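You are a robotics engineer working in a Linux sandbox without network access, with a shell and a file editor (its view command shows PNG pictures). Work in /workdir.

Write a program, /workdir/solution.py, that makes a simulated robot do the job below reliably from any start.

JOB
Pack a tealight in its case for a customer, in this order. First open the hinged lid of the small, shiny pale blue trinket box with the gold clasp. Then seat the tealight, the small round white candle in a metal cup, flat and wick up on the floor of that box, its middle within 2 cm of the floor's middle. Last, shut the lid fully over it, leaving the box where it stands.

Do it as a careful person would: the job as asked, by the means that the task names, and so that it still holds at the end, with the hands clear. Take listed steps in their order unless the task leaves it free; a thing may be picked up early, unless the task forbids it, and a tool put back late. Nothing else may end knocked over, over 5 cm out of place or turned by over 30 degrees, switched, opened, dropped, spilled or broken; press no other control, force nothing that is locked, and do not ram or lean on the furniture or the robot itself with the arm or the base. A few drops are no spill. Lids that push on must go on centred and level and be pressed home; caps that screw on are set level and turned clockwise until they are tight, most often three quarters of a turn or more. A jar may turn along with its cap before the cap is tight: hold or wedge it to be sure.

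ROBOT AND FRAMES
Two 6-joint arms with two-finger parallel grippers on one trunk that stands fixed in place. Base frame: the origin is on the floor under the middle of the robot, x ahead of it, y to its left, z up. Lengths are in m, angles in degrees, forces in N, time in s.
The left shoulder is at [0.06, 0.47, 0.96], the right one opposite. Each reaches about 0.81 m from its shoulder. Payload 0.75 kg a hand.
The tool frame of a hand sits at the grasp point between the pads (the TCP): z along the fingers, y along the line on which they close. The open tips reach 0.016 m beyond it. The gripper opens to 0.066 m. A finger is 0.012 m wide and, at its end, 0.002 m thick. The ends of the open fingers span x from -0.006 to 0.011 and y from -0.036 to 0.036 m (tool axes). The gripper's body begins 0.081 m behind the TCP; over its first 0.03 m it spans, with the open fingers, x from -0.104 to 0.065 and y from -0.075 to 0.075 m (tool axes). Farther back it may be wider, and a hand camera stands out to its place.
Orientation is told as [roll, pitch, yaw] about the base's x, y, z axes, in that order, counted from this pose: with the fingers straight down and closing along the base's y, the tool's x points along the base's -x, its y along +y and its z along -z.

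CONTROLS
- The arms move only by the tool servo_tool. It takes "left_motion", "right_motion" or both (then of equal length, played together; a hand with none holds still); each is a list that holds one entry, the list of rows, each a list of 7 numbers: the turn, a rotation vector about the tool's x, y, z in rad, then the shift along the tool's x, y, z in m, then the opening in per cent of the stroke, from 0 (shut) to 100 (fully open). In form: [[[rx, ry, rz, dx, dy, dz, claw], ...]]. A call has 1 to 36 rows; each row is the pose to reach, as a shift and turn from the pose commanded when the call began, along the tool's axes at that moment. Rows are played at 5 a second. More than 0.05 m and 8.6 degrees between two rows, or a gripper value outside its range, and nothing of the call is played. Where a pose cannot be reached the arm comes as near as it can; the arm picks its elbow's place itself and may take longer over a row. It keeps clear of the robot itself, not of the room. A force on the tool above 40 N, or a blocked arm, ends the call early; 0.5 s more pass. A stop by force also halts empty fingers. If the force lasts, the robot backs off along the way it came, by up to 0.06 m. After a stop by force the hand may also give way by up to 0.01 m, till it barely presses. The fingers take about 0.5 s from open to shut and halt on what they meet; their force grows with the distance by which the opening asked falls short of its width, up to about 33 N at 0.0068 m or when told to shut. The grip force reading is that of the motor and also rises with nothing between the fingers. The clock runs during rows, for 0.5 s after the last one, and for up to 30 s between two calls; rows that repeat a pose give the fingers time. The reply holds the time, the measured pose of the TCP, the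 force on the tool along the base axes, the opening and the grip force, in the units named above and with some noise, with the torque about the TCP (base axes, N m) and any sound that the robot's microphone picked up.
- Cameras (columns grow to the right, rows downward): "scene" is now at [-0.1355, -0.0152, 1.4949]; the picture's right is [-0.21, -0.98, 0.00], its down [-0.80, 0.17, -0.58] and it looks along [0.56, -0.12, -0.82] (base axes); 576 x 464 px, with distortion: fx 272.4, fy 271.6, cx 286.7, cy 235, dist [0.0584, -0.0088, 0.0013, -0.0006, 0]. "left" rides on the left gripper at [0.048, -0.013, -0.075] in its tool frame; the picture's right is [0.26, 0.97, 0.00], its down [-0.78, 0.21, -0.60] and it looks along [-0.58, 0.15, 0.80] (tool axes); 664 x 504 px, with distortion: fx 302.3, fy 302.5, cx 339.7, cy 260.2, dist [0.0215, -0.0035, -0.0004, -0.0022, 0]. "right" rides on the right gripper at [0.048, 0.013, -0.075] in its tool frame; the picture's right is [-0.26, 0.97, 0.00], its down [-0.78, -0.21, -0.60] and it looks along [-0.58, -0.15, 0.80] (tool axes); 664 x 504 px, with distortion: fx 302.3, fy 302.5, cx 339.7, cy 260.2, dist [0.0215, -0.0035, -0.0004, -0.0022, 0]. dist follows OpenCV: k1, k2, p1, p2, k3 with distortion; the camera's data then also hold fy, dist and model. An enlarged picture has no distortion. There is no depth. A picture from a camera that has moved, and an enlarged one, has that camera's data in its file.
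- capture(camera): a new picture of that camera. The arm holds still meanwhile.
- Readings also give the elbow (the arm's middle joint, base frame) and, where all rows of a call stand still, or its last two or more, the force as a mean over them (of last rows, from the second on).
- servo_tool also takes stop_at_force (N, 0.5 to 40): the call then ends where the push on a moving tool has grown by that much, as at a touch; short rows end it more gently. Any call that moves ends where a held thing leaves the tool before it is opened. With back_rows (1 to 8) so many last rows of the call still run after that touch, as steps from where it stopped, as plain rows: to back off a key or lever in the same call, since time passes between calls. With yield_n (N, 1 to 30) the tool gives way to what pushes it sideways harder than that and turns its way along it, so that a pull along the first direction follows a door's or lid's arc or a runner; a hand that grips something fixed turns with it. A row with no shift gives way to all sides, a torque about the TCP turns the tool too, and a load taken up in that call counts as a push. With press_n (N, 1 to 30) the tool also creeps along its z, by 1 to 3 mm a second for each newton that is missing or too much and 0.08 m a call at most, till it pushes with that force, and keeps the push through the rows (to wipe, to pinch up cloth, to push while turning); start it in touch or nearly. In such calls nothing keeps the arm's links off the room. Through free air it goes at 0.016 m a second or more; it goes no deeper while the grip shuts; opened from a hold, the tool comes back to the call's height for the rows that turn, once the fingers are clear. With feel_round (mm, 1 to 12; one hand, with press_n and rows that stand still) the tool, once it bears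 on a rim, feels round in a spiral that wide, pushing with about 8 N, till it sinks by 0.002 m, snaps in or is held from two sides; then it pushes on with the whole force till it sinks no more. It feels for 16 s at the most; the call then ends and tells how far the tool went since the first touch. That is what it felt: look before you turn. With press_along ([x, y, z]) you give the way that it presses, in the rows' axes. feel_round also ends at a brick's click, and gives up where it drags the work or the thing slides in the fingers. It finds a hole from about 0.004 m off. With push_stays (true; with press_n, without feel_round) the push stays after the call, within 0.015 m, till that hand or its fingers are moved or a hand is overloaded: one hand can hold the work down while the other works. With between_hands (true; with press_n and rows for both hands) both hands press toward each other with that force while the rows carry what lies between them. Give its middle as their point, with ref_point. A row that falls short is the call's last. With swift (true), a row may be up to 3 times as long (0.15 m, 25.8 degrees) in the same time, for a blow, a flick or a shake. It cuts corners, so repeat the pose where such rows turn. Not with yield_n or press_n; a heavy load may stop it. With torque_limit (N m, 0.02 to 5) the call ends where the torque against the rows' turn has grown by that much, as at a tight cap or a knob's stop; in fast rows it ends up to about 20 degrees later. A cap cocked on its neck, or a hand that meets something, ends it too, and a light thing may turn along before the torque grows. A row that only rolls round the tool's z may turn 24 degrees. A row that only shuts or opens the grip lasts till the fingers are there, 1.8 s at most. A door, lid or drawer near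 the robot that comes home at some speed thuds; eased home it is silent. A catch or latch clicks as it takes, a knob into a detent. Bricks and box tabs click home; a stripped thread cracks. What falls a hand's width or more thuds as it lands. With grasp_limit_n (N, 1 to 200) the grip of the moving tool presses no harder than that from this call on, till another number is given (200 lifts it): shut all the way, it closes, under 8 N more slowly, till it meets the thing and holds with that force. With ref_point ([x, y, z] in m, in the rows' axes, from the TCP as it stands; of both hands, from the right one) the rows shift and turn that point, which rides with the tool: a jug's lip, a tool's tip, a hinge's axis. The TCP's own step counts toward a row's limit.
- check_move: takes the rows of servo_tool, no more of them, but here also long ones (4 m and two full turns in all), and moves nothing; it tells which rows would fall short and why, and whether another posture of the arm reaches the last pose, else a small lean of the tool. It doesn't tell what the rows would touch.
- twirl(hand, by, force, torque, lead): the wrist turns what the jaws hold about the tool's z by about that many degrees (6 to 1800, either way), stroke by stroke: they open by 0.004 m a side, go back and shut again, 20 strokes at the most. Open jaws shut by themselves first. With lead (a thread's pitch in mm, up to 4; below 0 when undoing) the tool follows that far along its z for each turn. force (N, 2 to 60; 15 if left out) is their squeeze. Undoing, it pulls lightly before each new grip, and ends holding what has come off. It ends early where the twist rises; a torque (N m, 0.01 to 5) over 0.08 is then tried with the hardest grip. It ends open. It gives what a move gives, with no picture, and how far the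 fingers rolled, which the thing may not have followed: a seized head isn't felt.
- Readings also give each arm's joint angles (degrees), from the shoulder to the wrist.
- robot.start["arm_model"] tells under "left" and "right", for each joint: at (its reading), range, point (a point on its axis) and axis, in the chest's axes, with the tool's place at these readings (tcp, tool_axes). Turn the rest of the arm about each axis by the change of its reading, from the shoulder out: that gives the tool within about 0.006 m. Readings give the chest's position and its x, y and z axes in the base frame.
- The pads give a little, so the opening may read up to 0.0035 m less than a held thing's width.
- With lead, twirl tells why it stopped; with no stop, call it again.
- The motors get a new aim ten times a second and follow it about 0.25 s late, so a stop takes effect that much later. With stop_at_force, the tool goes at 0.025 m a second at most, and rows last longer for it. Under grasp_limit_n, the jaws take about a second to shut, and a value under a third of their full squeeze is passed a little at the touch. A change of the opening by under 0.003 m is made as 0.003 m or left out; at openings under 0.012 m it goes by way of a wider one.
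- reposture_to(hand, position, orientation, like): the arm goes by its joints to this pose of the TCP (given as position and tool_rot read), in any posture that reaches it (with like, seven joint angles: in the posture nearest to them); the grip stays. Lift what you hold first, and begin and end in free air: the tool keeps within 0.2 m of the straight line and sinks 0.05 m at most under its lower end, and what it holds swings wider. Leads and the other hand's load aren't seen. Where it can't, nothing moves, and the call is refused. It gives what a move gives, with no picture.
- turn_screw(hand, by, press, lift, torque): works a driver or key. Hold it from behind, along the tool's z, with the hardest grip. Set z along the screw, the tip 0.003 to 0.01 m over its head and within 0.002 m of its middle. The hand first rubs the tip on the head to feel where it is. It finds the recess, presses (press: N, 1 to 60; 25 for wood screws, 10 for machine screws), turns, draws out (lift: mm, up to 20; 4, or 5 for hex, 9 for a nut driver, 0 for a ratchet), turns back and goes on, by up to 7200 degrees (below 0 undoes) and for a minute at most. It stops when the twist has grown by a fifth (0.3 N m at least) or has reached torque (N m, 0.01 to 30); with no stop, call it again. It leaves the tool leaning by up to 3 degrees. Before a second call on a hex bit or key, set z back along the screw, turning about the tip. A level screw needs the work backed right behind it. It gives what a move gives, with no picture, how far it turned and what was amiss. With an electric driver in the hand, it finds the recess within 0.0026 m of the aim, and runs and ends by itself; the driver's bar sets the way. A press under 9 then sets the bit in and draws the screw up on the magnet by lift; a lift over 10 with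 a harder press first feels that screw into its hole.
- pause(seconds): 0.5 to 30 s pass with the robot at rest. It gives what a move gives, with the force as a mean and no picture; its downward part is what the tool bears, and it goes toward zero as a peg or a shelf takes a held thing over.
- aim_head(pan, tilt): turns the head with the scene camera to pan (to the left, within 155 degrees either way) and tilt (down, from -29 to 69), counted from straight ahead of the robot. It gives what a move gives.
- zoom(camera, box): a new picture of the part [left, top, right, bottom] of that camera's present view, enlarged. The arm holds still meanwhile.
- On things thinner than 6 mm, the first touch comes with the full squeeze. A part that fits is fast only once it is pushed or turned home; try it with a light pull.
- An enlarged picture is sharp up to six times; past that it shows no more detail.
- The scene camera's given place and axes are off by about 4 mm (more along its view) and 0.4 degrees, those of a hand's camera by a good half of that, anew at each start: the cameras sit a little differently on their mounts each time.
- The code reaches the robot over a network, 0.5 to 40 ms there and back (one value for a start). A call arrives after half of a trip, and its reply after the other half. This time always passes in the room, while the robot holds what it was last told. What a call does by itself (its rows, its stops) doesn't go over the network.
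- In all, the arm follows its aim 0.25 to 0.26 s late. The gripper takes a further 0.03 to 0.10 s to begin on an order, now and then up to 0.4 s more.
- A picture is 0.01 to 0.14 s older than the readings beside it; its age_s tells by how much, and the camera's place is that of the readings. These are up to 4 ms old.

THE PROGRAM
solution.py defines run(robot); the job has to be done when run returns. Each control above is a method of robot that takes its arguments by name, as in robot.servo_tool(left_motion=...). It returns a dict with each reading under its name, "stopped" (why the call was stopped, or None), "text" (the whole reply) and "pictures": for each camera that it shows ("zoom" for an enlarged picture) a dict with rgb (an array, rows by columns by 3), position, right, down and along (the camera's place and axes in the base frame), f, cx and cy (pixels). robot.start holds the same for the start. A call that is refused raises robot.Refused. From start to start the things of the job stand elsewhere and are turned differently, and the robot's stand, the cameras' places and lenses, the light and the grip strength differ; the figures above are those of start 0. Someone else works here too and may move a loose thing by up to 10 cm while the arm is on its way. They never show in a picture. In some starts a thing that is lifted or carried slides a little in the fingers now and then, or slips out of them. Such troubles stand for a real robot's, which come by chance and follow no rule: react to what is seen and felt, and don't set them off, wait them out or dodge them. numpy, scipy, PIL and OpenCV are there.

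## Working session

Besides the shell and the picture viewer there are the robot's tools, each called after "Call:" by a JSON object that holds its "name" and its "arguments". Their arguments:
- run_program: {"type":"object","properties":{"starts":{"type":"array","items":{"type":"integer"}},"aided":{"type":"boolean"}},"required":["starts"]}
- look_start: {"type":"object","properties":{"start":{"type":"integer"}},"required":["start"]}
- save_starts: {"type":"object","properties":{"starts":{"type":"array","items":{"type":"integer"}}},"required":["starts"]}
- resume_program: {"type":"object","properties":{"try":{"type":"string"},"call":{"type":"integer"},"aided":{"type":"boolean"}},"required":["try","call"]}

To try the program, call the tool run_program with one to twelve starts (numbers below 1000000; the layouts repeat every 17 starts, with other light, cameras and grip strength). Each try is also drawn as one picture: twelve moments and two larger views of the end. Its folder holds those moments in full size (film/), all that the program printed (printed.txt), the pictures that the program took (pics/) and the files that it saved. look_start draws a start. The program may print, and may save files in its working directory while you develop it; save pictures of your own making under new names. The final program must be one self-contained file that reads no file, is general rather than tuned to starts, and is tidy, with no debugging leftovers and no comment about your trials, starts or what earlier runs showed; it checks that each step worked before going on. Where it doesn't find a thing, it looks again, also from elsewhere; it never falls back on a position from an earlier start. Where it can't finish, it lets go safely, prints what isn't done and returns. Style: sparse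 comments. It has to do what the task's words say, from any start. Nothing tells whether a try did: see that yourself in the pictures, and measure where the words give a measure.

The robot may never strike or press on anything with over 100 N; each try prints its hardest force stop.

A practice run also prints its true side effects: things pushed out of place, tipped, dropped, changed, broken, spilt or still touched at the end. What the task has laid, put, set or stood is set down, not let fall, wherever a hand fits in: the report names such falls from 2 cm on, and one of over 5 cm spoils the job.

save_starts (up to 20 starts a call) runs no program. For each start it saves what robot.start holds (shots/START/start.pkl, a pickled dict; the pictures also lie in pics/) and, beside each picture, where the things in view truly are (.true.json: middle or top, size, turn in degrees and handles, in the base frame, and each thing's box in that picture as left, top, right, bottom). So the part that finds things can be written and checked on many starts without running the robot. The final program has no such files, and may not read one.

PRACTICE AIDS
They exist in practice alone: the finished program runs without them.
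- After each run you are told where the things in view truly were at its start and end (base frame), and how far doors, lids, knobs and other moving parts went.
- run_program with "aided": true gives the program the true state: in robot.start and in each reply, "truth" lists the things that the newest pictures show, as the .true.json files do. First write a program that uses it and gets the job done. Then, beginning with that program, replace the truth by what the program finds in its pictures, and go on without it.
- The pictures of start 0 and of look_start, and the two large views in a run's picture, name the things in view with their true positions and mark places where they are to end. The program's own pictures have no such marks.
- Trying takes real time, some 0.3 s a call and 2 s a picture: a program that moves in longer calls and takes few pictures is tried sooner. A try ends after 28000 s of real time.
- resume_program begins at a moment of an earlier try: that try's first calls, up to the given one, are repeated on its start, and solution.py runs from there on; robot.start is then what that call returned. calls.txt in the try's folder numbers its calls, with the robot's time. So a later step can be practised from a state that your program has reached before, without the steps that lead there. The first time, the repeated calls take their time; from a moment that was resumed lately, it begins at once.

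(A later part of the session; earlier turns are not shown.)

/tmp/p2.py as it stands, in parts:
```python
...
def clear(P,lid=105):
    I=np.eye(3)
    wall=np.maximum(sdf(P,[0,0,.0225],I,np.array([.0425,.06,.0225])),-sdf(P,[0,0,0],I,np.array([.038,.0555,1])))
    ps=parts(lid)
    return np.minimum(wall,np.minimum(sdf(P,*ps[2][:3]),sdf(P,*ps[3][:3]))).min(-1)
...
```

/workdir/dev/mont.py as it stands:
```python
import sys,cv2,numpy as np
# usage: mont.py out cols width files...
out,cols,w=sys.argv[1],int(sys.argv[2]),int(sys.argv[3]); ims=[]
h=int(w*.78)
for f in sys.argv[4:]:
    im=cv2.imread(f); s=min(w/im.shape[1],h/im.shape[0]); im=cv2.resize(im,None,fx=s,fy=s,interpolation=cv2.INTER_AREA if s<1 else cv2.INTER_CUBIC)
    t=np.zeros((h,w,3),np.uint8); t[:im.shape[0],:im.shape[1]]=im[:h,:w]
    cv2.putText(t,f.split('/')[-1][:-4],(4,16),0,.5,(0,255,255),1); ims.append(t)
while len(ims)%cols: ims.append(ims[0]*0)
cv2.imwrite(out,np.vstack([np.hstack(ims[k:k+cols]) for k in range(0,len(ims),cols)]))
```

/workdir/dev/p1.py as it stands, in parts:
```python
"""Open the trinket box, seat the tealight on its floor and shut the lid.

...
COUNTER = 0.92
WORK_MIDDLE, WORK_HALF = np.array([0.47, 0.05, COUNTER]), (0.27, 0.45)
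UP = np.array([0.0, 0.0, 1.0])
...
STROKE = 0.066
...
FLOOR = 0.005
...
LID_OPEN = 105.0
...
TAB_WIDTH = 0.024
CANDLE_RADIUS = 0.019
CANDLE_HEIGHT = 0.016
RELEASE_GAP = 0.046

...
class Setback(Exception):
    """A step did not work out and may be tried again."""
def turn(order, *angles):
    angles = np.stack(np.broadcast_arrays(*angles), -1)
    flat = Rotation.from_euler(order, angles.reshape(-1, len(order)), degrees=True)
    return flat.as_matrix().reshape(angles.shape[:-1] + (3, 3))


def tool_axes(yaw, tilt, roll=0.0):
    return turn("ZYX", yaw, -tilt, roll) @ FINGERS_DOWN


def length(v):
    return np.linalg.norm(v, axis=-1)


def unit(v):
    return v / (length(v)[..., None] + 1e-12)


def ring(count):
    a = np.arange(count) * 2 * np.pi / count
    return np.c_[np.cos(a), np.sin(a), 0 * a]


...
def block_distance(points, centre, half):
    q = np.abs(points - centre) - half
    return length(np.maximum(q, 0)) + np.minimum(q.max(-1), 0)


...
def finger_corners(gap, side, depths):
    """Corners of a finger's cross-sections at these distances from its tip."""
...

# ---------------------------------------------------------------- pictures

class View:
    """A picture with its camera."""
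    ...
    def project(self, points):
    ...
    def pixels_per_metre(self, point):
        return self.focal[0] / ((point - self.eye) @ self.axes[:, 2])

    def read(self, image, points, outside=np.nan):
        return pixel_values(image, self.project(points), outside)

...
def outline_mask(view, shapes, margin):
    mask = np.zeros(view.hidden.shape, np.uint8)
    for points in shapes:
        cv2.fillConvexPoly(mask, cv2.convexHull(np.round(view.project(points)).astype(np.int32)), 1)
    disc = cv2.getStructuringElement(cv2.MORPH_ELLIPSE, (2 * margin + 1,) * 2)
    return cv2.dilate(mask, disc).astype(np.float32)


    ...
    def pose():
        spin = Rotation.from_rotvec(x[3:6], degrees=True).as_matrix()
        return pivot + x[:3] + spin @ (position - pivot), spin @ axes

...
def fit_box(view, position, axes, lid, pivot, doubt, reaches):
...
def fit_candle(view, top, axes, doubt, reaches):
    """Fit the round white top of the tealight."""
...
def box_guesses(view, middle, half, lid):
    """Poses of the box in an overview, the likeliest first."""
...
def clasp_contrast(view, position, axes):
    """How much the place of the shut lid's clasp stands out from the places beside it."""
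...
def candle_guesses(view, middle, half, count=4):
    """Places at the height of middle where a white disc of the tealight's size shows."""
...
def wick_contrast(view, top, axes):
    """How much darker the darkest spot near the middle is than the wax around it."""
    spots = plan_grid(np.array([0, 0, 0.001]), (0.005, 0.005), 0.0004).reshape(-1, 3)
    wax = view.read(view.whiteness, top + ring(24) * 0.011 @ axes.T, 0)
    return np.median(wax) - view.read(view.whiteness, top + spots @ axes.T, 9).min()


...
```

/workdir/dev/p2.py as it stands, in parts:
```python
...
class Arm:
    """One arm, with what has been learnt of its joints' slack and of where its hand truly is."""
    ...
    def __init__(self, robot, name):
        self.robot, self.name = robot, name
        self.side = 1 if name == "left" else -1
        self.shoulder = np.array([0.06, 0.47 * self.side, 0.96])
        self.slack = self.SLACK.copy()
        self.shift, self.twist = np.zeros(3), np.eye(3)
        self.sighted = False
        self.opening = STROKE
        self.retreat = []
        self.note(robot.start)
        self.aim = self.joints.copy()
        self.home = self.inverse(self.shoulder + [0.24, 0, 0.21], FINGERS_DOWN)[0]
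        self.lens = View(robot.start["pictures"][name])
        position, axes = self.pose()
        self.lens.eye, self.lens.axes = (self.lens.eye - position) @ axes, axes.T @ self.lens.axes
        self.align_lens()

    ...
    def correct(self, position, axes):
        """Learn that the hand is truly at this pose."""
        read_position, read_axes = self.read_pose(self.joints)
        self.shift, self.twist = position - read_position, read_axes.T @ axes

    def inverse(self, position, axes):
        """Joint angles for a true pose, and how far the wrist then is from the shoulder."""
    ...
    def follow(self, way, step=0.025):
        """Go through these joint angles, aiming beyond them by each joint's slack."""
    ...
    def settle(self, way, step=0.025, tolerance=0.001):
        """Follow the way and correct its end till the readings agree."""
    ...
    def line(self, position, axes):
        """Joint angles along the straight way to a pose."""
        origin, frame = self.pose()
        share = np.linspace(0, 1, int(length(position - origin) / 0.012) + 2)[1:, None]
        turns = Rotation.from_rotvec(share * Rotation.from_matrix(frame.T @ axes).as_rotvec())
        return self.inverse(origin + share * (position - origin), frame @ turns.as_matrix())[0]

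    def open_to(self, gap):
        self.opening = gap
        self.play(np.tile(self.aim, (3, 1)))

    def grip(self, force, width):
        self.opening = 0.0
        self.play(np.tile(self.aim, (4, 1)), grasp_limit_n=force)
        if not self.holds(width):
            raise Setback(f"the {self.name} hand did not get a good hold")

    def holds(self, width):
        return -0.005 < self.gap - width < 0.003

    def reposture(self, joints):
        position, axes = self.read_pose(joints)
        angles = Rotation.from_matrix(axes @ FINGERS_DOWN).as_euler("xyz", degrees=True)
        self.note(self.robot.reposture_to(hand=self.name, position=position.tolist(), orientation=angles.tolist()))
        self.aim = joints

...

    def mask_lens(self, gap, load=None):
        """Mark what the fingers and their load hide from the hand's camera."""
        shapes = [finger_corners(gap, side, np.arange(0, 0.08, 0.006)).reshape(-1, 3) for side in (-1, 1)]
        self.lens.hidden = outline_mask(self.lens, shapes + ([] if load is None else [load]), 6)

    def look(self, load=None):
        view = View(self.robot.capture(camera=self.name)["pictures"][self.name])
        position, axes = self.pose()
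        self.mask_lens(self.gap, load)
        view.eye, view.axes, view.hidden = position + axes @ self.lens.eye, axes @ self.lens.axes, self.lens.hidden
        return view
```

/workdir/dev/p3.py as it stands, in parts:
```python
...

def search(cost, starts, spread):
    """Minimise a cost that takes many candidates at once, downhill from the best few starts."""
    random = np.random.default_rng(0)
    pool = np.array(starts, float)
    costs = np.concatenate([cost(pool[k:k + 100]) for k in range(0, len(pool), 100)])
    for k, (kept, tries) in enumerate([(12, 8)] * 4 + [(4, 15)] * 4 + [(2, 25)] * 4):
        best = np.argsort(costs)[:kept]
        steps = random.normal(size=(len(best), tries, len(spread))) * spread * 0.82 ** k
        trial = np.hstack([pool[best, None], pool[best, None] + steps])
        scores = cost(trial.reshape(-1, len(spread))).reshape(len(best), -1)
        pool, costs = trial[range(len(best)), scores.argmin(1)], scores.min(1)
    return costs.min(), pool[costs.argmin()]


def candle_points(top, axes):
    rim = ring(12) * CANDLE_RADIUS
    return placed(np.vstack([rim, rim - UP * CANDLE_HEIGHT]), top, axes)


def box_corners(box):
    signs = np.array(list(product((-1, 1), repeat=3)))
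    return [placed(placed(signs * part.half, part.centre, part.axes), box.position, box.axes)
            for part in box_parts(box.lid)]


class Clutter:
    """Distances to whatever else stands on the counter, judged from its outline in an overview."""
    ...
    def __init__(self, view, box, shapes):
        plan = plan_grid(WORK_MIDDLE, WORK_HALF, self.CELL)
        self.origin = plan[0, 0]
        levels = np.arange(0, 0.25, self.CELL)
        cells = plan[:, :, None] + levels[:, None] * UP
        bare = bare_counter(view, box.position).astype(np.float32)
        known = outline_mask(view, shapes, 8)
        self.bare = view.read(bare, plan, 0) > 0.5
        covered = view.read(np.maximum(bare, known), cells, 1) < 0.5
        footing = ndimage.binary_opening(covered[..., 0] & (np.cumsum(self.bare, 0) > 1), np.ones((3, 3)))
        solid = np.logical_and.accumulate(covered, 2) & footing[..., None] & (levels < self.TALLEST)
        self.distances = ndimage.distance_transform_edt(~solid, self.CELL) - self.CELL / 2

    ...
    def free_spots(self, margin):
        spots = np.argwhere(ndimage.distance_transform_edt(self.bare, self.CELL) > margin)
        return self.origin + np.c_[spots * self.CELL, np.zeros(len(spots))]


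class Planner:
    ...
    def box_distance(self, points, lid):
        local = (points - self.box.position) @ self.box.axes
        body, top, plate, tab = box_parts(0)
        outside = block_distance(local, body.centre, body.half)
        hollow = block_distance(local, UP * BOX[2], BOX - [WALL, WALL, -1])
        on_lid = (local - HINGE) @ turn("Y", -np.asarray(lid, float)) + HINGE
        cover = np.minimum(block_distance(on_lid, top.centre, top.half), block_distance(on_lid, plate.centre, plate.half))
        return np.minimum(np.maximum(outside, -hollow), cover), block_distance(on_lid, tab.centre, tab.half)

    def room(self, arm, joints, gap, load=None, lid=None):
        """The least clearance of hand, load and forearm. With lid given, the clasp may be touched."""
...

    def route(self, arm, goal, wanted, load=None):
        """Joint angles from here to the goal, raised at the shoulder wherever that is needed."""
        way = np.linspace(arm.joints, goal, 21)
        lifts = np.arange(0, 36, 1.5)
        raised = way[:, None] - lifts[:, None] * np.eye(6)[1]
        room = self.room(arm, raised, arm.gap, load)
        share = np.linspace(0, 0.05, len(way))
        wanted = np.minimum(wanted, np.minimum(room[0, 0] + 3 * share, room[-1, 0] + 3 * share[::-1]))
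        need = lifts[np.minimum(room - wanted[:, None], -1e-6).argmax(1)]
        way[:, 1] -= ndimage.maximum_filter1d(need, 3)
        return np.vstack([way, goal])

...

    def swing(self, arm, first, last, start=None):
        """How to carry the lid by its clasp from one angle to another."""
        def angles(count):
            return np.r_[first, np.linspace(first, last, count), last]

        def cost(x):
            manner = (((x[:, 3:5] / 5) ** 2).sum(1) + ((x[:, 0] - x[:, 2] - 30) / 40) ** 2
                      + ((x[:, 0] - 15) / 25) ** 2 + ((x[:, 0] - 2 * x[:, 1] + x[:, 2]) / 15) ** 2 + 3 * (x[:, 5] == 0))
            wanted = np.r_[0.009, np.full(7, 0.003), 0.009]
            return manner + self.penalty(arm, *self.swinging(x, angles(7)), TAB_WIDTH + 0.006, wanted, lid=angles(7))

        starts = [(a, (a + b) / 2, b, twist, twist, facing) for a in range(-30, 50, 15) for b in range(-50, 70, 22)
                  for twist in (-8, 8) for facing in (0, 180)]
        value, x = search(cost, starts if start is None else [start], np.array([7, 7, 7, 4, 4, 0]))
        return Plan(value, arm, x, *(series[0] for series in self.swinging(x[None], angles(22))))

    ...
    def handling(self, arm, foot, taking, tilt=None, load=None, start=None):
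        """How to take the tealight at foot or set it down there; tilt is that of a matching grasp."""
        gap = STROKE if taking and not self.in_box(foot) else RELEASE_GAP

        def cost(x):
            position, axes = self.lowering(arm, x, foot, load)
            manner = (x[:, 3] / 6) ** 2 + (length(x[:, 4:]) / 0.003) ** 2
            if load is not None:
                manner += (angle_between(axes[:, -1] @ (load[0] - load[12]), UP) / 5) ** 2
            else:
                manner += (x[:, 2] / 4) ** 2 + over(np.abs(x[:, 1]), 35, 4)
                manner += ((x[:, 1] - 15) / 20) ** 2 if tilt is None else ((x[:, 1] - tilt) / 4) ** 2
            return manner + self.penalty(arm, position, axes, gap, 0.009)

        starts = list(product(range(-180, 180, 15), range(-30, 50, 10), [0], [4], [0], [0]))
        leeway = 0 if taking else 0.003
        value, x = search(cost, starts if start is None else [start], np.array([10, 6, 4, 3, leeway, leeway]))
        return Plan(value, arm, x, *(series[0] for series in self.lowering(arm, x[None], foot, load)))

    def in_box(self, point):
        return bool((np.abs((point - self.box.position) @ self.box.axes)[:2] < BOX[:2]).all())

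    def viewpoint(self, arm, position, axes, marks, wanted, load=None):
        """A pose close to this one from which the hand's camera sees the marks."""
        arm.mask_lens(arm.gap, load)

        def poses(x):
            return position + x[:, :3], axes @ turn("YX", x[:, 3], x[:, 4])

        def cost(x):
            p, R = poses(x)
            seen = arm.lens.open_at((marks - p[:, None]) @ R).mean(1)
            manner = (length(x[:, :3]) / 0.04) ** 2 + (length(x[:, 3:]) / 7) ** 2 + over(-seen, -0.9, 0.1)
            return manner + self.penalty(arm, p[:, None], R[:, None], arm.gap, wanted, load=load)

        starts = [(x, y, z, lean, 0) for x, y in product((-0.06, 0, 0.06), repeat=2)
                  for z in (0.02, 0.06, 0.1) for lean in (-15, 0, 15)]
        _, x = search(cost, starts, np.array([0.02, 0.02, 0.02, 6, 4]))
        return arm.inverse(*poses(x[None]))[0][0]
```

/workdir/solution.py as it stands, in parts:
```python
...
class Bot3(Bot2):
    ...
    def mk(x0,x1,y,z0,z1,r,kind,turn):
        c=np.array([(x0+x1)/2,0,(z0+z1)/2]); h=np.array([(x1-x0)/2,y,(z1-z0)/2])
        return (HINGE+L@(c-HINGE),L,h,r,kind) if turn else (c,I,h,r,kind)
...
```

```bash
cd /workdir/dev; python3 - <<'E'
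s=open('p3.py').read()
s=s.replace('''def search(cost, starts, spread):
    """Minimise a cost that takes many candidates at once, downhill from the best few starts."""
    random = np.random.default_rng(0)
    pool = np.array(starts, float)
''','''def search(cost, starts, spread, near=None):
    """Minimise a cost that takes many candidates at once, from the best few starts or close to near."""
    random = np.random.default_rng(0)
    pool = np.array(starts if near is None else [near], float)
''')
s=s.replace('''        pool, costs = trial[range''','''        if near is not None:
            scores += 0.5 * length((trial - near) / (spread + 1e-9)) ** 2
        pool, costs = trial[range''')
s=s.replace("search(cost, starts if start is None else [start], np.array([7, 7, 7, 4, 4, 0]))","search(cost, starts, np.array([7, 7, 7, 4, 4, 0]), near)")
s=s.replace("search(cost, starts if start is None else [start], np.array([10, 6, 4, 3, leeway, leeway]))","search(cost, starts, np.array([10, 6, 4, 3, leeway, leeway]), near)")
s=s.replace("start=None","near=None")
s=s.replace('''        cover = np.minimum(block_distance(on_lid, top.centre, top.half), block_distance(on_lid, plate.centre, plate.half))
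''','''        cover = np.minimum(block_distance(on_lid, top.centre, top.half - top.rounding) - top.rounding,
                           block_distance(on_lid, plate.centre, plate.half))
''')
s=s.replace('''        solid = np.logical_and''','''        labels = ndimage.label(footing)[0]
        footing &= np.bincount(labels.ravel())[labels] > 30
        solid = np.logical_and''')
open('p3.py','w').write(s)
s=open('p2.py').read()
s=s.replace("        self.sighted = False\n","        self.parked = False\n        self.load = None\n").replace("        self.retreat = []\n","        self.way_out = None\n")
s=s.replace('''    def mask_lens(self, gap, load=None):
        """Mark what the fingers and their load hide from the hand's camera."""
        shapes = [finger_corners(gap, side, np.arange(0, 0.08, 0.006)).reshape(-1, 3) for side in (-1, 1)]
        self.lens.hidden = outline_mask(self.lens, shapes + ([] if load is None else [load]), 6)

    def look(self, load=None):
''','''    def blind_spots(self, load=None):
        """What the fingers and their load hide from the hand's camera."""
        shapes = [finger_corners(self.gap, side, np.arange(0, 0.08, 0.006)).reshape(-1, 3) for side in (-1, 1)]
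        return outline_mask(self.lens, shapes + ([] if load is None else [load]), 6)

    def look(self):
''').replace('''        self.mask_lens(self.gap, load)
        view.eye, view.axes, view.hidden = position + axes @ self.lens.eye, axes @ self.lens.axes, self.lens.hidden
''','''        view.eye, view.axes = position + axes @ self.lens.eye, axes @ self.lens.axes
        view.hidden = self.blind_spots()
''')
open('p2.py','w').write(s)
s=open('p3.py').read()
s=s.replace("def viewpoint(self, arm, position, axes, marks, wanted, load=None):","def viewpoint(self, arm, position, axes, marks, wanted):").replace("        arm.mask_lens(arm.gap, load)\n","        arm.lens.hidden = arm.blind_spots(arm.load)\n").replace("arm.gap, wanted, load=load)","arm.gap, wanted, load=arm.load)")
s=s.replace("def route(self, arm, goal, wanted, load=None):","def route(self, arm, goal, wanted):").replace("self.room(arm, raised, arm.gap, load)","self.room(arm, raised, arm.gap, arm.load)")
s=s.replace("def handling(self, arm, foot, taking, tilt=None, load=None, near=None):","def handling(self, arm, foot, taking, tilt=None, near=None):").replace("        gap = STROKE if taking","        load = None if taking else arm.load\n        gap = STROKE if taking")
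open('p3.py','w').write(s)
E
cat > p4.py <<'E'


# ---------------------------------------------------------------- the job

def cheapest(plans):
    return min(plans, key=lambda plan: plan.cost)


def clearest(fits):
    return max(fits, key=lambda fit: fit.score)


def is_candle(view, fit):
    return fit.score > 0.7 and fit.seen > 30 and wick_contrast(view, fit.position, fit.axes) > 0.06


class Job(Planner):
    HEAD_POSES = ((6, 48), (-16, 52), (28, 50))

    def __init__(self, robot):
        super().__init__()
        self.robot = robot
        self.arms = [Arm(robot, name) for name in ("left", "right")]
        self.head = self.scene = None
        self.candle = None
        self.seated = False

    # Looking with the head

    def zoom(self, point, half):
        reach = half * self.scene.pixels_per_metre(point) * np.array([1, 0.8])
        middle = np.clip(self.scene.project(point), reach, self.scene.size - reach)
        box = [int(v) for v in np.r_[middle - reach, middle + reach]]
        return View(self.robot.zoom(camera="scene", box=box)["pictures"]["zoom"])

    def overviews(self):
        """Pictures of the counter, each with the middle of the area that it shows."""
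        for pan, tilt in self.HEAD_POSES:
            if self.head != (pan, tilt):
                self.robot.aim_head(pan=pan, tilt=tilt)
                self.head, self.scene = (pan, tilt), View(self.robot.capture(camera="scene")["pictures"]["scene"])
            middle = WORK_MIDDLE + [0, 0.012 * (pan - self.HEAD_POSES[0][0]), 0]
            yield self.zoom(middle, 0.44), middle

    def box_near(self, guess, lids):
        view = self.zoom(guess.position + 0.05 * UP, 0.17)
        fit = clearest(fit_box(view, guess.position, guess.axes, lid, guess.position,
                               [0.02, 0.02, 0.004, 0, 0, 10, 4], (24, 16, 10, 6, 4, 3)) for lid in lids)
        ray = fit.position - view.eye
        return view, fit._replace(position=view.eye + ray * (COUNTER - view.eye[2]) / ray[2])

    def find_box(self):
        lids = (0, LID_OPEN) if self.box else (0,)
        if self.box:
            _, fit = self.box_near(self.box, lids)
            if fit.score > 0.5:
                self.box = fit
                return
        for overview, middle in self.overviews():
            guess = clearest(box_guesses(overview, middle, WORK_HALF, lid)[0] for lid in lids)
            view, fit = self.box_near(guess, [guess.lid])
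            if fit.score < 0.45:
                continue
            if fit.lid < 20:
                axes = max((fit.axes, fit.axes @ turn("Z", 180)), key=lambda a: clasp_contrast(view, fit.position, a))
                _, fit = self.box_near(fit._replace(axes=axes), [0])
            self.box = fit
            return
        raise Setback("the trinket box is not to be seen")

    def candle_in(self, overview, middle):
        for guess in candle_guesses(overview, middle + UP * CANDLE_HEIGHT, WORK_HALF, 3):
            view = self.zoom(guess, 0.1)
            fit = fit_candle(view, guess, np.eye(3), [0.01, 0.01, 0, 0, 0, 0, 0], (14, 9, 6, 4))
            if is_candle(view, fit):
                self.note_candle(fit.position)
                return True
        return False

    def note_candle(self, point):
        self.candle = np.r_[point[:2], COUNTER + FLOOR * self.in_box(point)]

    def find_candle(self):
        for k, (overview, middle) in enumerate(self.overviews()):
            found = self.candle_in(overview, middle)
            if k == 0 and self.box.lid < 20:
                shapes = [candle_points(self.candle + UP * CANDLE_HEIGHT, np.eye(3))] if found else []
                self.clutter = Clutter(overview, self.box, box_corners(self.box) + shapes)
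            if found:
                return
        behind = self.box.position + 0.12 * unit((self.box.position - self.scene.eye) * [1, 1, 0])
        for spot in ([] if self.candle is None else [self.candle]) + [self.box.position, behind]:
            if self.candle_from_above(spot):
                return
        raise Setback("no tealight that stands wick up is to be seen")

    # Looking with a hand

    def candle_from_above(self, spot):
        arm = min(self.arms, key=lambda arm: length(spot - arm.shoulder))
        outward = spot - arm.shoulder
        axes = tool_axes(np.degrees(np.arctan2(outward[1], outward[0])), 0)
        self.travel(arm, self.viewpoint(arm, spot + 0.14 * UP, axes, spot + 0.05 * ring(12), 0.04))
        view = arm.look()
        for guess in candle_guesses(view, spot + UP * CANDLE_HEIGHT, (0.2, 0.2)):
            fit = fit_candle(view, guess, np.eye(3), [0.01] * 3 + [0] * 4, (10, 6, 4, 3))
            if is_candle(view, fit):
                self.note_candle(fit.position)
                return True
        return False

    def sight_box(self, arm, view, rough):
        """Learn where the hand is from how the box looks to it; returns the size of the correction."""
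        position, axes = arm.pose()
        box = self.box
        if arm.load is not None:
            view.hidden = arm.blind_spots(arm.load)
        if rough:
            offsets, doubt, reaches = np.vstack([np.zeros(3), 0.016 * ring(6)]), [0.012] * 3 + [3] * 3, (30, 20, 12, 8, 5, 3)
        else:
            offsets, doubt, reaches = np.zeros((1, 3)), [0.004] * 3 + [0.8] * 3, (20, 12, 8, 5, 3)
        fit = clearest(fit_box(view, box.position + offset, box.axes, box.lid, position + offset, doubt + [1], reaches)
                       for offset in offsets @ view.axes.T)
        if fit.score < 0.4:
            raise Setback("the box is not where it was")
        spin = box.axes @ fit.axes.T
        arm.correct(box.position + spin @ (position - fit.position), spin @ axes)
        return length(arm.pose()[0] - position)

    def sight_candle(self, arm, view, rough):
        if self.in_box(self.candle):
            self.sight_box(arm, view, rough)
        top = self.candle + UP * CANDLE_HEIGHT
        for guess in [top] + candle_guesses(view, top, (0.06, 0.06), 3):
            fit = fit_candle(view, guess, np.eye(3), [0.01] * 3 + [2, 2, 0, 0], (20, 12, 8, 5, 3))
            if is_candle(view, fit):
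                self.note_candle(fit.position)
                if not self.in_box(self.candle):
                    arm.shift = arm.shift + UP * (top[2] - fit.position[2])
                return length(fit.position - top)
        raise Setback("the tealight is not where it was")

    def sight_load(self, arm, view):
        """Check that the tealight is still held, and find how it lies between the fingers."""
        if not arm.holds(2 * CANDLE_RADIUS):
            raise Setback("the tealight has slipped from the fingers")
        position, axes = arm.pose()
        rim = arm.load[:12]
        frame = axes @ np.c_[unit(rim[0] - rim[6]), unit(rim[3] - rim[9]), unit(rim[0] - arm.load[12])]
        fit = fit_candle(view, position + axes @ rim.mean(0), frame, [0.004] * 3 + [6] * 3 + [0], (30, 20, 12, 8, 5, 3))
        if fit.score > 0.6:
            arm.load = (candle_points(fit.position, fit.axes) - position) @ axes

    # Moving

    def travel(self, arm, joints):
        for other in self.arms:
            if other is not arm:
                self.park(other)
        arm.parked = False
        arm.settle(self.route(arm, joints, 0.04 if arm.load is None else 0.022), tolerance=0.004)

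    def park(self, arm):
        if not arm.parked:
            if self.clutter:
                arm.follow(self.route(arm, arm.home, 0.05), 0.04)
            arm.reposture(arm.home)
            arm.parked = True

    def line_up(self, arms, planning, marks, sight, gap=None):
        """Bring a hand to the start of the best plan, and fit the plan to what its camera sees."""
        plan = cheapest(planning(arm, None) for arm in arms)
        for _ in range(3):
            arm = plan.arm
            if gap is not None and arm.opening != gap:
                arm.open_to(gap)
            self.travel(arm, self.viewpoint(arm, plan.position[0], plan.axes[0], marks, 0.03 if gap else 0.02))
            sight(arm, arm.look(), True)
            plan = planning(arm, plan.x)
            other = cheapest(planning(arm, None) for arm in arms) if plan.cost > 50 else plan
            if other.cost > 0.6 * plan.cost:
                break
            plan = other
        for _ in range(3):
            if plan.cost > 500:
                raise Setback("no hand can get there safely")
            self.travel(arm, arm.inverse(plan.position[0], plan.axes[0])[0])
            change = sight(arm, arm.look(), False)
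            plan = planning(arm, plan.x)
            if change < 0.008:
                return plan
        raise Setback("the hand could not be lined up")

    def back_off(self, arm):
        if arm.way_out is not None:
            way, arm.way_out = arm.way_out, None
            arm.follow(way, 0.015)

    def box_marks(self):
        corners = box_corners(self.box)
        return np.vstack([corners[0][1::2], corners[1][1::2], corners[3][1::2]])

    def swing_lid(self, first, last):
        plan = self.line_up(self.arms, lambda arm, near: self.swing(arm, first, last, near),
                            self.box_marks(), self.sight_box, 0.046)
        arm = plan.arm
        arm.way_out = arm.inverse(plan.position[:1], plan.axes[:1])[0]
        arm.settle(np.vstack([arm.way_out, arm.line(plan.position[1], plan.axes[1])[-1:]]), 0.012)
        arm.grip(5, TAB_WIDTH)
        way = arm.inverse(plan.position, plan.axes)[0]
        arm.way_out = None
        arm.follow(way[2:-1], 0.012)
        self.box = self.box._replace(lid=LID_OPEN if last > first else 0.0)
        arm.open_to(0.042)
        arm.follow(way[-1:], 0.015)

    def pick_up(self, arm, tilt):
        marks = self.box_marks() if self.in_box(self.candle) else self.candle + 0.025 * ring(12)
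        plan = self.line_up([arm], lambda arm, near: self.handling(arm, self.candle, True, tilt, near), marks,
                            self.sight_candle, RELEASE_GAP + 0.004 if self.in_box(self.candle) else STROKE)
        way = arm.inverse(plan.position, plan.axes)[0]
        arm.way_out = way[-2::-1]
        arm.settle(way, 0.012)
        arm.grip(14, 2 * CANDLE_RADIUS)
        position, axes = arm.pose()
        arm.load = (candle_points(self.candle + UP * CANDLE_HEIGHT, np.eye(3)) - position) @ axes
        self.back_off(arm)
        self.sight_load(arm, arm.look())

    def set_down(self, arm, foot):
        def planning(arm, near):
            return self.handling(arm, foot, False, None, near)

        def sight(arm, view, rough):
            self.sight_load(arm, view)
            return self.sight_box(arm, view, rough)

        if self.in_box(foot):
            plan = self.line_up([arm], planning, self.box_marks(), sight)
        else:
            plan = planning(arm, None)
            self.travel(arm, arm.inverse(plan.position[0], plan.axes[0])[0])
            self.sight_load(arm, arm.look())
            plan = planning(arm, plan.x)
        way = arm.inverse(plan.position, plan.axes)[0]
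        arm.way_out = way[-2::-1]
        arm.settle(way[:-1], 0.012, 0.002)
        for depth in (0.003, 0.006, 0.009):
            arm.follow(arm.inverse(plan.position[-1:] - depth * UP, plan.axes[-1:])[0], 0.005)
            if arm.pose()[0][2] > plan.position[-1, 2] - depth + 0.0015:
                break
        arm.open_to(RELEASE_GAP)
        self.candle, arm.load = foot, None
        self.back_off(arm)

    def hand_over_spot(self, giver, taker, tilt):
        """A free place on the counter that both hands reach."""
        spots = self.clutter.free_spots(0.04)
        spots = spots[self.box_distance(spots + 0.07 * UP, self.box.lid)[0] > 0.055]
        chosen = []
        for spot in spots[np.argsort(np.maximum(length(spots - giver.shoulder), length(spots - taker.shoulder)))]:
            if len(chosen) < 6 and all(length(spot - other) > 0.04 for other in chosen):
                chosen.append(spot)
        if not chosen:
            raise Setback("there is no room to pass the tealight on")
        plans = [(self.handling(giver, spot, True), self.handling(taker, spot, True, tilt), spot) for spot in chosen]
        give, _, spot = min(plans, key=lambda entry: entry[0].cost + entry[1].cost)
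        return spot, give.x[1]

    def seat_candle(self):
        floor = self.box.position + UP * FLOOR
        puts = [self.handling(arm, floor, False) for arm in self.arms]
        takes = [self.handling(put.arm, self.candle, True, put.x[1]) for put in puts]
        detour = [40 + take.cost for take in takes[::-1]]
        k = int(np.argmin([put.cost + min(take.cost, extra) for put, take, extra in zip(puts, takes, detour)]))
        arm, other, tilt = self.arms[k], self.arms[1 - k], puts[k].x[1]
        if takes[k].cost > detour[k]:
            spot, giving_tilt = self.hand_over_spot(other, arm, tilt)
            self.pick_up(other, giving_tilt)
            self.set_down(other, spot)
        self.pick_up(arm, tilt)
        self.set_down(arm, floor)
        self.sight_candle(arm, arm.look(), False)
        if length(self.candle - floor) > 0.014:
            raise Setback("the tealight is off the middle of the floor")
        self.seated = True

    def let_go(self):
        """Free the hands after a setback, without dropping anything."""
        for arm in self.arms:
            if arm.load is not None and arm.holds(2 * CANDLE_RADIUS):
                self.back_off(arm)
                self.set_down(arm, self.candle)
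            elif not arm.parked:
                arm.load = None
                arm.open_to(max(arm.opening, RELEASE_GAP))
                self.back_off(arm)

    def advance(self):
        """Look at how things stand and do the next step; returns True when none is left."""
        for arm in self.arms:
            self.park(arm)
        self.find_box()
        is_open = self.box.lid > 80
        if self.seated and self.box.lid < 8:
            return True
        if self.seated:
            self.swing_lid(self.box.lid, 1.5)
            return False
        self.find_candle()
        if is_open:
            self.seat_candle()
        else:
            self.swing_lid(0, LID_OPEN - 3)
        return False

    def left_to_do(self):
        steps = ["open the lid", "seat the tealight", "shut the lid"]
        return ", ".join(steps[2 if self.seated else 1 if self.box and self.box.lid > 80 else 0:])


def run(robot):
    job = Job(robot)
    for _ in range(12):
        try:
            job.let_go()
            if job.advance():
                print("The tealight is packed and the lid is shut.")
                return
        except (Setback, robot.Refused) as trouble:
            print(f"Setback: {trouble}.")
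    try:
        job.let_go()
        for arm in job.arms:
            job.park(arm)
    except (Setback, robot.Refused) as trouble:
        print(f"Setback: {trouble}.")
    print(f"Not done: {job.left_to_do()}.")
E
cat > dbg.py <<'E'


# ---------------------------------------------------------------- dev only
import pickle, traceback, time
np.set_printoptions(suppress=True, precision=1, linewidth=220)
LOG = []; OUT = open('dbg.txt', 'w'); NOW = [0.0, 0]; FITS = []
def say(*a): print(f'[{NOW[0]:5.1f} c{NOW[1]}]', *a, file=OUT, flush=True)
class Spy:
    def __init__(s, r): s.r = r; s.start = r.start; s.Refused = r.Refused
    def __getattr__(s, n):
        def f(**k):
            o = getattr(s.r, n)(**k); NOW[0] = o.get('time_s', NOW[0]); NOW[1] += 1; LOG.append((n, k, o))
            if 'heard' in o['text'] or o['stopped']: say('!!', n, o['stopped'], [l for l in o['text'].split('\n') if 'heard' in l])
            return o
        return f
_fit_edges = fit_edges
def fit_edges(view, image, edges, *a):
    f = _fit_edges(view, image, edges, *a); FITS.append((view, edges, f)); return f
def overlay(tag):
    if not FITS: return
    view = FITS[-1][0]; im = view.rgb[..., ::-1].copy(); im[view.hidden > .5] = im[view.hidden > .5] // 2 + np.array([0, 0, 40], 'u1')
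    best = {}
    for v, e, f in FITS:
        key = getattr(e, '__qualname__', '')
        if v is view and (key not in best or f.score > best[key][1].score): best[key] = (e, f)
    txt = ''
    for key, (e, f) in best.items():
        P = e((view.eye - f.position) @ f.axes, f.lid)[0]
        for u in view.project(f.position + P @ f.axes.T): cv2.circle(im, tuple(int(round(x)) for x in u), 1, (0, 0, 255), -1)
        txt += f' {key[4:7]} {f.score:.2f}/{f.seen:.0f}' + (f' lid {f.lid:.1f}' if 'box' in key else f' wick {wick_contrast(view, f.position, f.axes):.2f}')
    cv2.putText(im, f'c{NOW[1]} {tag}' + txt, (5, 22), 0, .65, (0, 255, 0), 2); cv2.imwrite(f'o{NOW[1]:03d}_{tag}.jpg', im); FITS.clear()
    return txt
def wrap(cls, name, after):
    f = getattr(cls, name)
    def g(s, *a, **k):
        r = None
        try:
            r = f(s, *a, **k); return r
        finally: after(s, r, *a, **k)
    setattr(cls, name, g)
def rv(R): return np.degrees(Rotation.from_matrix(R).as_rotvec())
def cal(arm): return f'{arm.name[0]} shift {arm.shift*1e3} twist {rv(arm.twist)}'
def yaw(R): return round(np.degrees(np.arctan2(R[1, 0], R[0, 0])), 1)
wrap(Job, 'box_near', lambda s, r, *a: say('box_near', overlay('scene'), r and (r[1].position*1e3, yaw(r[1].axes))))
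wrap(Job, 'candle_in', lambda s, r, *a: say('candle_in', r, overlay('cand'), s.candle is not None and s.candle*1e3))
wrap(Job, 'candle_from_above', lambda s, r, *a: say('above', r, overlay('above'), s.candle is not None and s.candle*1e3))
wrap(Job, 'sight_box', lambda s, r, arm, v, rough: say('sight_box', int(rough), overlay('box'), r and round(r*1e3, 1), cal(arm)))
wrap(Job, 'sight_candle', lambda s, r, arm, v, rough: say('sight_candle', int(rough), overlay('candle'), r and round(r*1e3, 1), s.candle*1e3, 'rel', (s.candle-s.box.position)@s.box.axes*1e3, cal(arm)))
wrap(Job, 'sight_load', lambda s, r, arm, v: say('sight_load', overlay('load'), arm.load is not None and (arm.load.mean(0)*1e3, unit(arm.load[0]-arm.load[12])*57.3), 'gap', arm.gap))
wrap(Job, 'line_up', lambda s, r, *a: r and say('PLAN', r.arm.name, round(r.cost), r.x*np.where(np.abs(r.x) < .02, 1e3, 1), 'stretch', r.arm.inverse(r.position, r.axes)[1].max().round(3)))
wrap(Job, 'hand_over_spot', lambda s, r, *a: say('spot', r and (r[0]*1e3, r[1])))
wrap(Arm, 'grip', lambda s, r, *a: say('grip', s.name, s.gap, LOG[-1][2][s.name+'_finger_force']))
wrap(Arm, 'open_to', lambda s, r, g: say('open', g, s.gap))
def _fol(s, r, way, step=.025):
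    if step <= .012: say('  follow', step, 'miss', (s.pose()[0]-s.pose(np.array(way[-1]))[0])*1e3, 'z', round(s.pose()[0][2]*1e3, 1), 'dq', s.joints-way[-1], 'gap', s.gap, 'F', LOG[-1][2][s.name+'_force'])
wrap(Arm, 'follow', _fol)
_init = Setback.__init__
def _sb(s, m): say('SETBACK', m); _init(s, m)
Setback.__init__ = _sb
_run = run
def run(robot):
    try: _run(Spy(robot))
    except Exception: traceback.print_exc(file=OUT); traceback.print_exc(limit=-2)
    finally:
        say('end'); pickle.dump((robot.start, LOG), open('log.pkl', 'wb'))
E
cat > mk.sh <<'E'
#!/bin/bash
# mk.sh [final] : assemble solution.py
cd /workdir/dev
if [ "$1" = final ]; then cat p1.py p2.py p3.py p4.py > ../solution.py; else cat p1.py p2.py p3.py p4.py dbg.py $1 > ../solution.py; fi
python3 -m py_compile ../solution.py && wc -l ../solution.py
E
echo 'Job.find_candle_=Job.find_candle' > /dev/null
sed -i 's/for _ in range(12):/for _ in range(TRIES):/' p4.py; sed -i 's/^RELEASE_GAP = 0.046/RELEASE_GAP = 0.046\nTRIES = 12/' p1.py
echo 'TRIES = 5' > short.py; bash mk.sh short.py
```

```text
1154 ../solution.py
```

Call:
{"name": "run_program", "arguments": {"starts": [11], "aided": true}}

```text
start 11: the program ran to its end; ended at 178 s after 101 calls; force stops 0; side effects: none; picture: runs/008_start11/film.png
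truly, at the start (base frame, m): blue trinket box lid middle [0.384, 0.009, 0.971], turned to -0.0 degrees (shut 0.0, open 105.0); tealight middle [0.332, 0.195, 0.928], turned -13.0 degrees; blue trinket box middle [0.384, 0.009, 0.942], turned 173.0 degrees; purple gift box lid middle [0.599, 0.202, 1.036], turned to 0.1 degrees (shut 0.0, open 115.0); gift box middle [0.605, 0.202, 0.977], turned -90.0 degrees; sponge middle [0.57, -0.3, 0.936]; water jug middle [0.65, -0.56, 1.005], turned 110.0 degrees; spray bottle trigger middle [0.693, -0.33, 1.145], turned to -0.0 degrees (shut 0.0, open 20.0); orange-handled panda mug middle [0.617, 0.377, 0.96], turned -90.0 degrees
truly, at the end (base frame, m): blue trinket box lid middle [0.374, -0.051, 1.008], turned to 101.7 degrees (shut 0.0, open 105.0); tealight middle [0.387, 0.007, 0.933], turned 59.0 degrees; trinket blue top [0.383, 0.007, 0.925], turned 172.0 degrees; sponge middle [0.57, -0.3, 0.936]; orange-handled panda mug middle [0.617, 0.377, 0.96], turned -90.0 degrees; water jug middle [0.65, -0.56, 1.005], turned 110.0 degrees; artificial tulip middle [0.586, 0.766, 0.935], turned -90.0 degrees; spray bottle trigger middle [0.693, -0.33, 1.145], turned to -0.0 degrees (shut 0.0, open 20.0); purple gift box lid middle [0.599, 0.202, 1.036], turned to 0.1 degrees (shut 0.0, open 115.0)
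truly, parts that move: blue trinket box lid turns from 0 (shut) to 105 (open) degrees: -0 at the start, -0 to 101.7 on the way, 101.7 at the end; purple gift box lid turns from 0 (shut) to 115 (open) degrees: 0.1 at the start, 0.1 to 0.1 on the way, 0.1 at the end; spray bottle trigger turns from 0 (shut) to 20 (open) degrees: -0 at the start, -0 to -0 on the way, -0 at the end
Setback: the box is not where it was.
Setback: the box is not where it was.
Setback: the box is not where it was.
Not done: shut the lid.
```

```bash
cd /workdir/runs/008_start11; cat dbg.txt; python3 ../../dev/mont.py /tmp/m.png 4 480 $(ls o*.jpg | head -20); ls o*
```

```text
[  1.2 c1] open 0.066 0.0659
[  2.3 c2] open 0.066 0.0659
[  6.0 c8] box_near  box 0.89/160 lid -0.1 (array([390.8,   7.1, 920. ]), np.float64(-97.4))
[  6.0 c9] box_near  box 0.88/162 lid -0.0 (array([390.6,   7. , 920. ]), np.float64(82.5))
[  6.0 c11] candle_in True  can 0.71/60 wick 0.64 [339.1 194.9 920. ]
[ 11.2 c12] open 0.046 0.0461
[ 16.6 c14] sight_box 1  box 0.92/126 lid 0.5 11.5 l shift [ 8.1 -3.   7.6] twist [-0.8 -2.6 -2.5]
[ 24.2 c18] sight_box 0  box 0.91/83 lid 0.4 1.2 l shift [ 8.8 -2.8  6.6] twist [-0.8 -2.7 -2.5]
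[ 24.2 c18] PLAN left 2 [ 33.5  40.5  46.4  -0.1   0.  180. ] stretch 0.57
[ 26.2 c19]   follow 0.012 miss [-1.1  2.7 -2.2] z 975.0 dq [ 0.1 -0.3  0.7  0.2 -0.2 -0.1] gap 0.0461 F [-10.9, 11.5, -1.6]
[ 27.1 c20]   follow 0.012 miss [ 0.2 -1.1 -0.2] z 976.9 dq [-0.1  0.2 -0.4  0.2  0.1 -0.1] gap 0.0461 F [-14.7, 13.1, -3.7]
[ 28.1 c21]   follow 0.012 miss [ 0.6 -0.4  0.6] z 977.8 dq [-0.   0.1 -0.4  0.2  0.2  0. ] gap 0.0461 F [11.5, -12.6, -3.5]
[ 31.0 c22] grip left 0.0238 5.9
[ 35.9 c23]   follow 0.012 miss [-0.6 -0.  -0.9] z 1067.8 dq [ 0.   0.2 -0.2 -0.3  0.4 -0.3] gap 0.0238 F [-16.0, 20.2, -7.0]
[ 37.3 c24] open 0.042 0.0418
[ 39.8 c26] open 0.046 0.0461
[ 45.8 c29] box_near  box 0.63/214 lid 102.2 (array([390.6,   6.9, 920. ]), np.float64(81.5))
[ 45.8 c33] candle_in False  can 0.20/60 wick 0.01 [339.1 194.9 920. ]
[ 47.5 c39] candle_in False  can 0.18/60 wick 0.01 [339.1 194.9 920. ]
[ 49.5 c45] candle_in False  can 0.17/60 wick 0.05 [339.1 194.9 920. ]
[ 55.2 c47] above True  can 0.98/60 wick 0.44 [348.6 201.3 920. ]
[ 59.4 c48] open 0.066 0.0659
[ 64.8 c50] sight_candle 1  can 0.75/60 wick 0.59 7.5 [343.  200.2 920. ] rel [184.2  75.6   0. ] l shift [ 8.8 -2.8  1.6] twist [-0.8 -2.7 -2.5]
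[ 70.3 c52] sight_candle 0  can 0.80/60 wick 0.59 2.2 [343.5 200.3 920. ] rel [184.3  75.2   0. ] l shift [ 8.8 -2.8 -0.5] twist [-0.8 -2.7 -2.5]
[ 70.3 c52] PLAN left 0 [  7.2 -11.3  -0.1   0.1   0.    0. ] stretch 0.468
[ 72.6 c53]   follow 0.012 miss [ 0.7 -1.  -0.7] z 939.3 dq [ 0.   0.2 -0.2 -0.1 -0.1 -0.3] gap 0.0659 F [2.8, -1.9, 5.6]
[ 73.6 c54]   follow 0.012 miss [-1.1  0.4 -0.9] z 939.2 dq [ 0.   0.2 -0.1 -0.1  0.4  0.1] gap 0.0659 F [5.9, -4.9, -5.4]
[ 74.5 c55]   follow 0.012 miss [0.2 0.7 1.5] z 941.6 dq [ 0.  -0.2 -0.1  0.2  0.2  0.1] gap 0.0659 F [13.1, -9.7, 0.2]
[ 75.4 c56]   follow 0.012 miss [0.3 0.6 1. ] z 941.0 dq [ 0.  -0.2  0.   0.2  0.  -0.1] gap 0.0659 F [2.3, -2.1, 5.6]
[ 78.4 c57] grip left 0.0371 12.7
[ 79.7 c59] sight_load  can 0.48/45 wick 0.56 (array([ 2.8,  0.2, 13.8]), array([ 11. ,  -0.3, -56.2])) gap 0.0371
[ 85.8 c61] sight_load  can 0.95/42 wick 0.40 (array([6. , 0.3, 9.5]), array([ 13.2,  -3.3, -55.7])) gap 0.0371
[ 85.8 c61] sight_box 1  box 0.99/93 lid 102.5 5.2 l shift [ 6.5 -5.   3.5] twist [ 0.   1.9 -2.5]
[ 94.2 c66] sight_load  can 0.95/42 wick 0.35 (array([6.3, 0.4, 9.3]), array([ 11.9,  -4.5, -55.9])) gap 0.0371
[ 94.2 c66] sight_box 0  box 0.96/71 lid 102.2 3.9 l shift [ 5.7 -3.7 -0. ] twist [ 0.   2.  -2.1]
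[ 94.2 c66] PLAN left 9 [81.1 -8.6 -2.6  5.3  0.9 -1.8] stretch 0.568
[ 96.5 c67]   follow 0.012 miss [ 2.5 -1.8  0.1] z 961.0 dq [ 0.1  0.4 -0.7  0.1 -0.1 -0. ] gap 0.0371 F [-3.5, 2.8, 2.1]
[ 97.4 c68]   follow 0.012 miss [-2.3  1.6 -7.9] z 953.0 dq [ 0.1  0.4  0.7 -0.4  0.1 -0. ] gap 0.0371 F [16.2, -21.0, 1.9]
[ 98.3 c69]   follow 0.012 miss [-0.6  1.1 -5.2] z 955.8 dq [ 0.1  0.4  0.2 -0.1  0.2 -0. ] gap 0.0371 F [-0.3, 0.8, -7.3]
[ 99.3 c70]   follow 0.012 miss [2.  0.4 0.5] z 961.4 dq [ 0.2 -0.1  0.1  0.1 -0.3 -0. ] gap 0.0371 F [0.5, 1.7, -9.6]
[101.0 c71]   follow 0.005 miss [2.7 0.2 5.8] z 945.3 dq [ 0.2 -0.5 -0.1  0.2 -0.2 -0.1] gap 0.0371 F [5.4, -5.3, 9.0]
[102.3 c72] open 0.046 0.0461
[104.3 c74] sight_box 0  box 0.99/84 lid 102.2 0.3 l shift [ 6.  -3.7 -0. ] twist [-0.   2.  -2.4]
[104.3 c74] sight_candle 0  can 0.97/60 wick 0.54 5.8 [394.1   5.5 925. ] rel [-0.9 -3.6  5. ] l shift [ 6.  -3.7 -0. ] twist [-0.   2.  -2.4]
[105.5 c75] open 0.046 0.0461
[111.6 c78] box_near  box 0.76/189 lid 101.8 (array([387.6,   7.4, 920. ]), np.float64(81.4))
[121.3 c80] sight_box 1  box 0.45/50 lid 101.8 16.6 l shift [-5.2 -9.4 10.8] twist [-1.   1.  -0.2]
[127.0 c82] SETBACK the box is not where it was
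[127.0 c82] sight_box 0  box 0.04/26 lid 101.8 None l shift [-5.2 -9.4 10.8] twist [-1.   1.  -0.2]
[128.3 c83] open 0.046 0.0461
[134.5 c86] box_near  box 0.79/189 lid 101.8 (array([387.6,   7.5, 920. ]), np.float64(81.4))
[143.8 c88] sight_box 1  box 0.56/64 lid 101.8 5.6 l shift [-10.7  -9.2   9.6] twist [-3.8  0.5 -1.1]
[149.5 c90] SETBACK the box is not where it was
[149.5 c90] sight_box 0  box 0.05/27 lid 101.8 None l shift [-10.7  -9.2   9.6] twist [-3.8  0.5 -1.1]
[150.8 c91] open 0.046 0.0461
[157.0 c94] box_near  box 0.80/189 lid 101.8 (array([387.6,   7.5, 920. ]), np.float64(81.4))
[164.9 c96] sight_box 1  box 0.87/32 lid 101.8 11.9 l shift [ -3.7 -12.3   0.6] twist [-4.4 -0.7 -1. ]
[170.6 c98] SETBACK the box is not where it was
[170.6 c98] sight_box 0  box 0.00/27 lid 101.8 None l shift [ -3.7 -12.3   0.6] twist [-4.4 -0.7 -1. ]
[171.8 c99] open 0.046 0.0461
[177.8 c101] end
o008_scene.jpg
o009_scene.jpg
o011_cand.jpg
o014_box.jpg
o018_box.jpg
o029_scene.jpg
o033_cand.jpg
o039_cand.jpg
o045_cand.jpg
o047_above.jpg
o050_candle.jpg
o052_candle.jpg
o059_load.jpg
o061_box.jpg
o061_load.jpg
o066_box.jpg
o066_load.jpg
o074_box.jpg
o074_candle.jpg
o078_scene.jpg
o080_box.jpg
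o082_box.jpg
o086_scene.jpg
o088_box.jpg
o090_box.jpg
o094_scene.jpg
o096_box.jpg
o098_box.jpg
```

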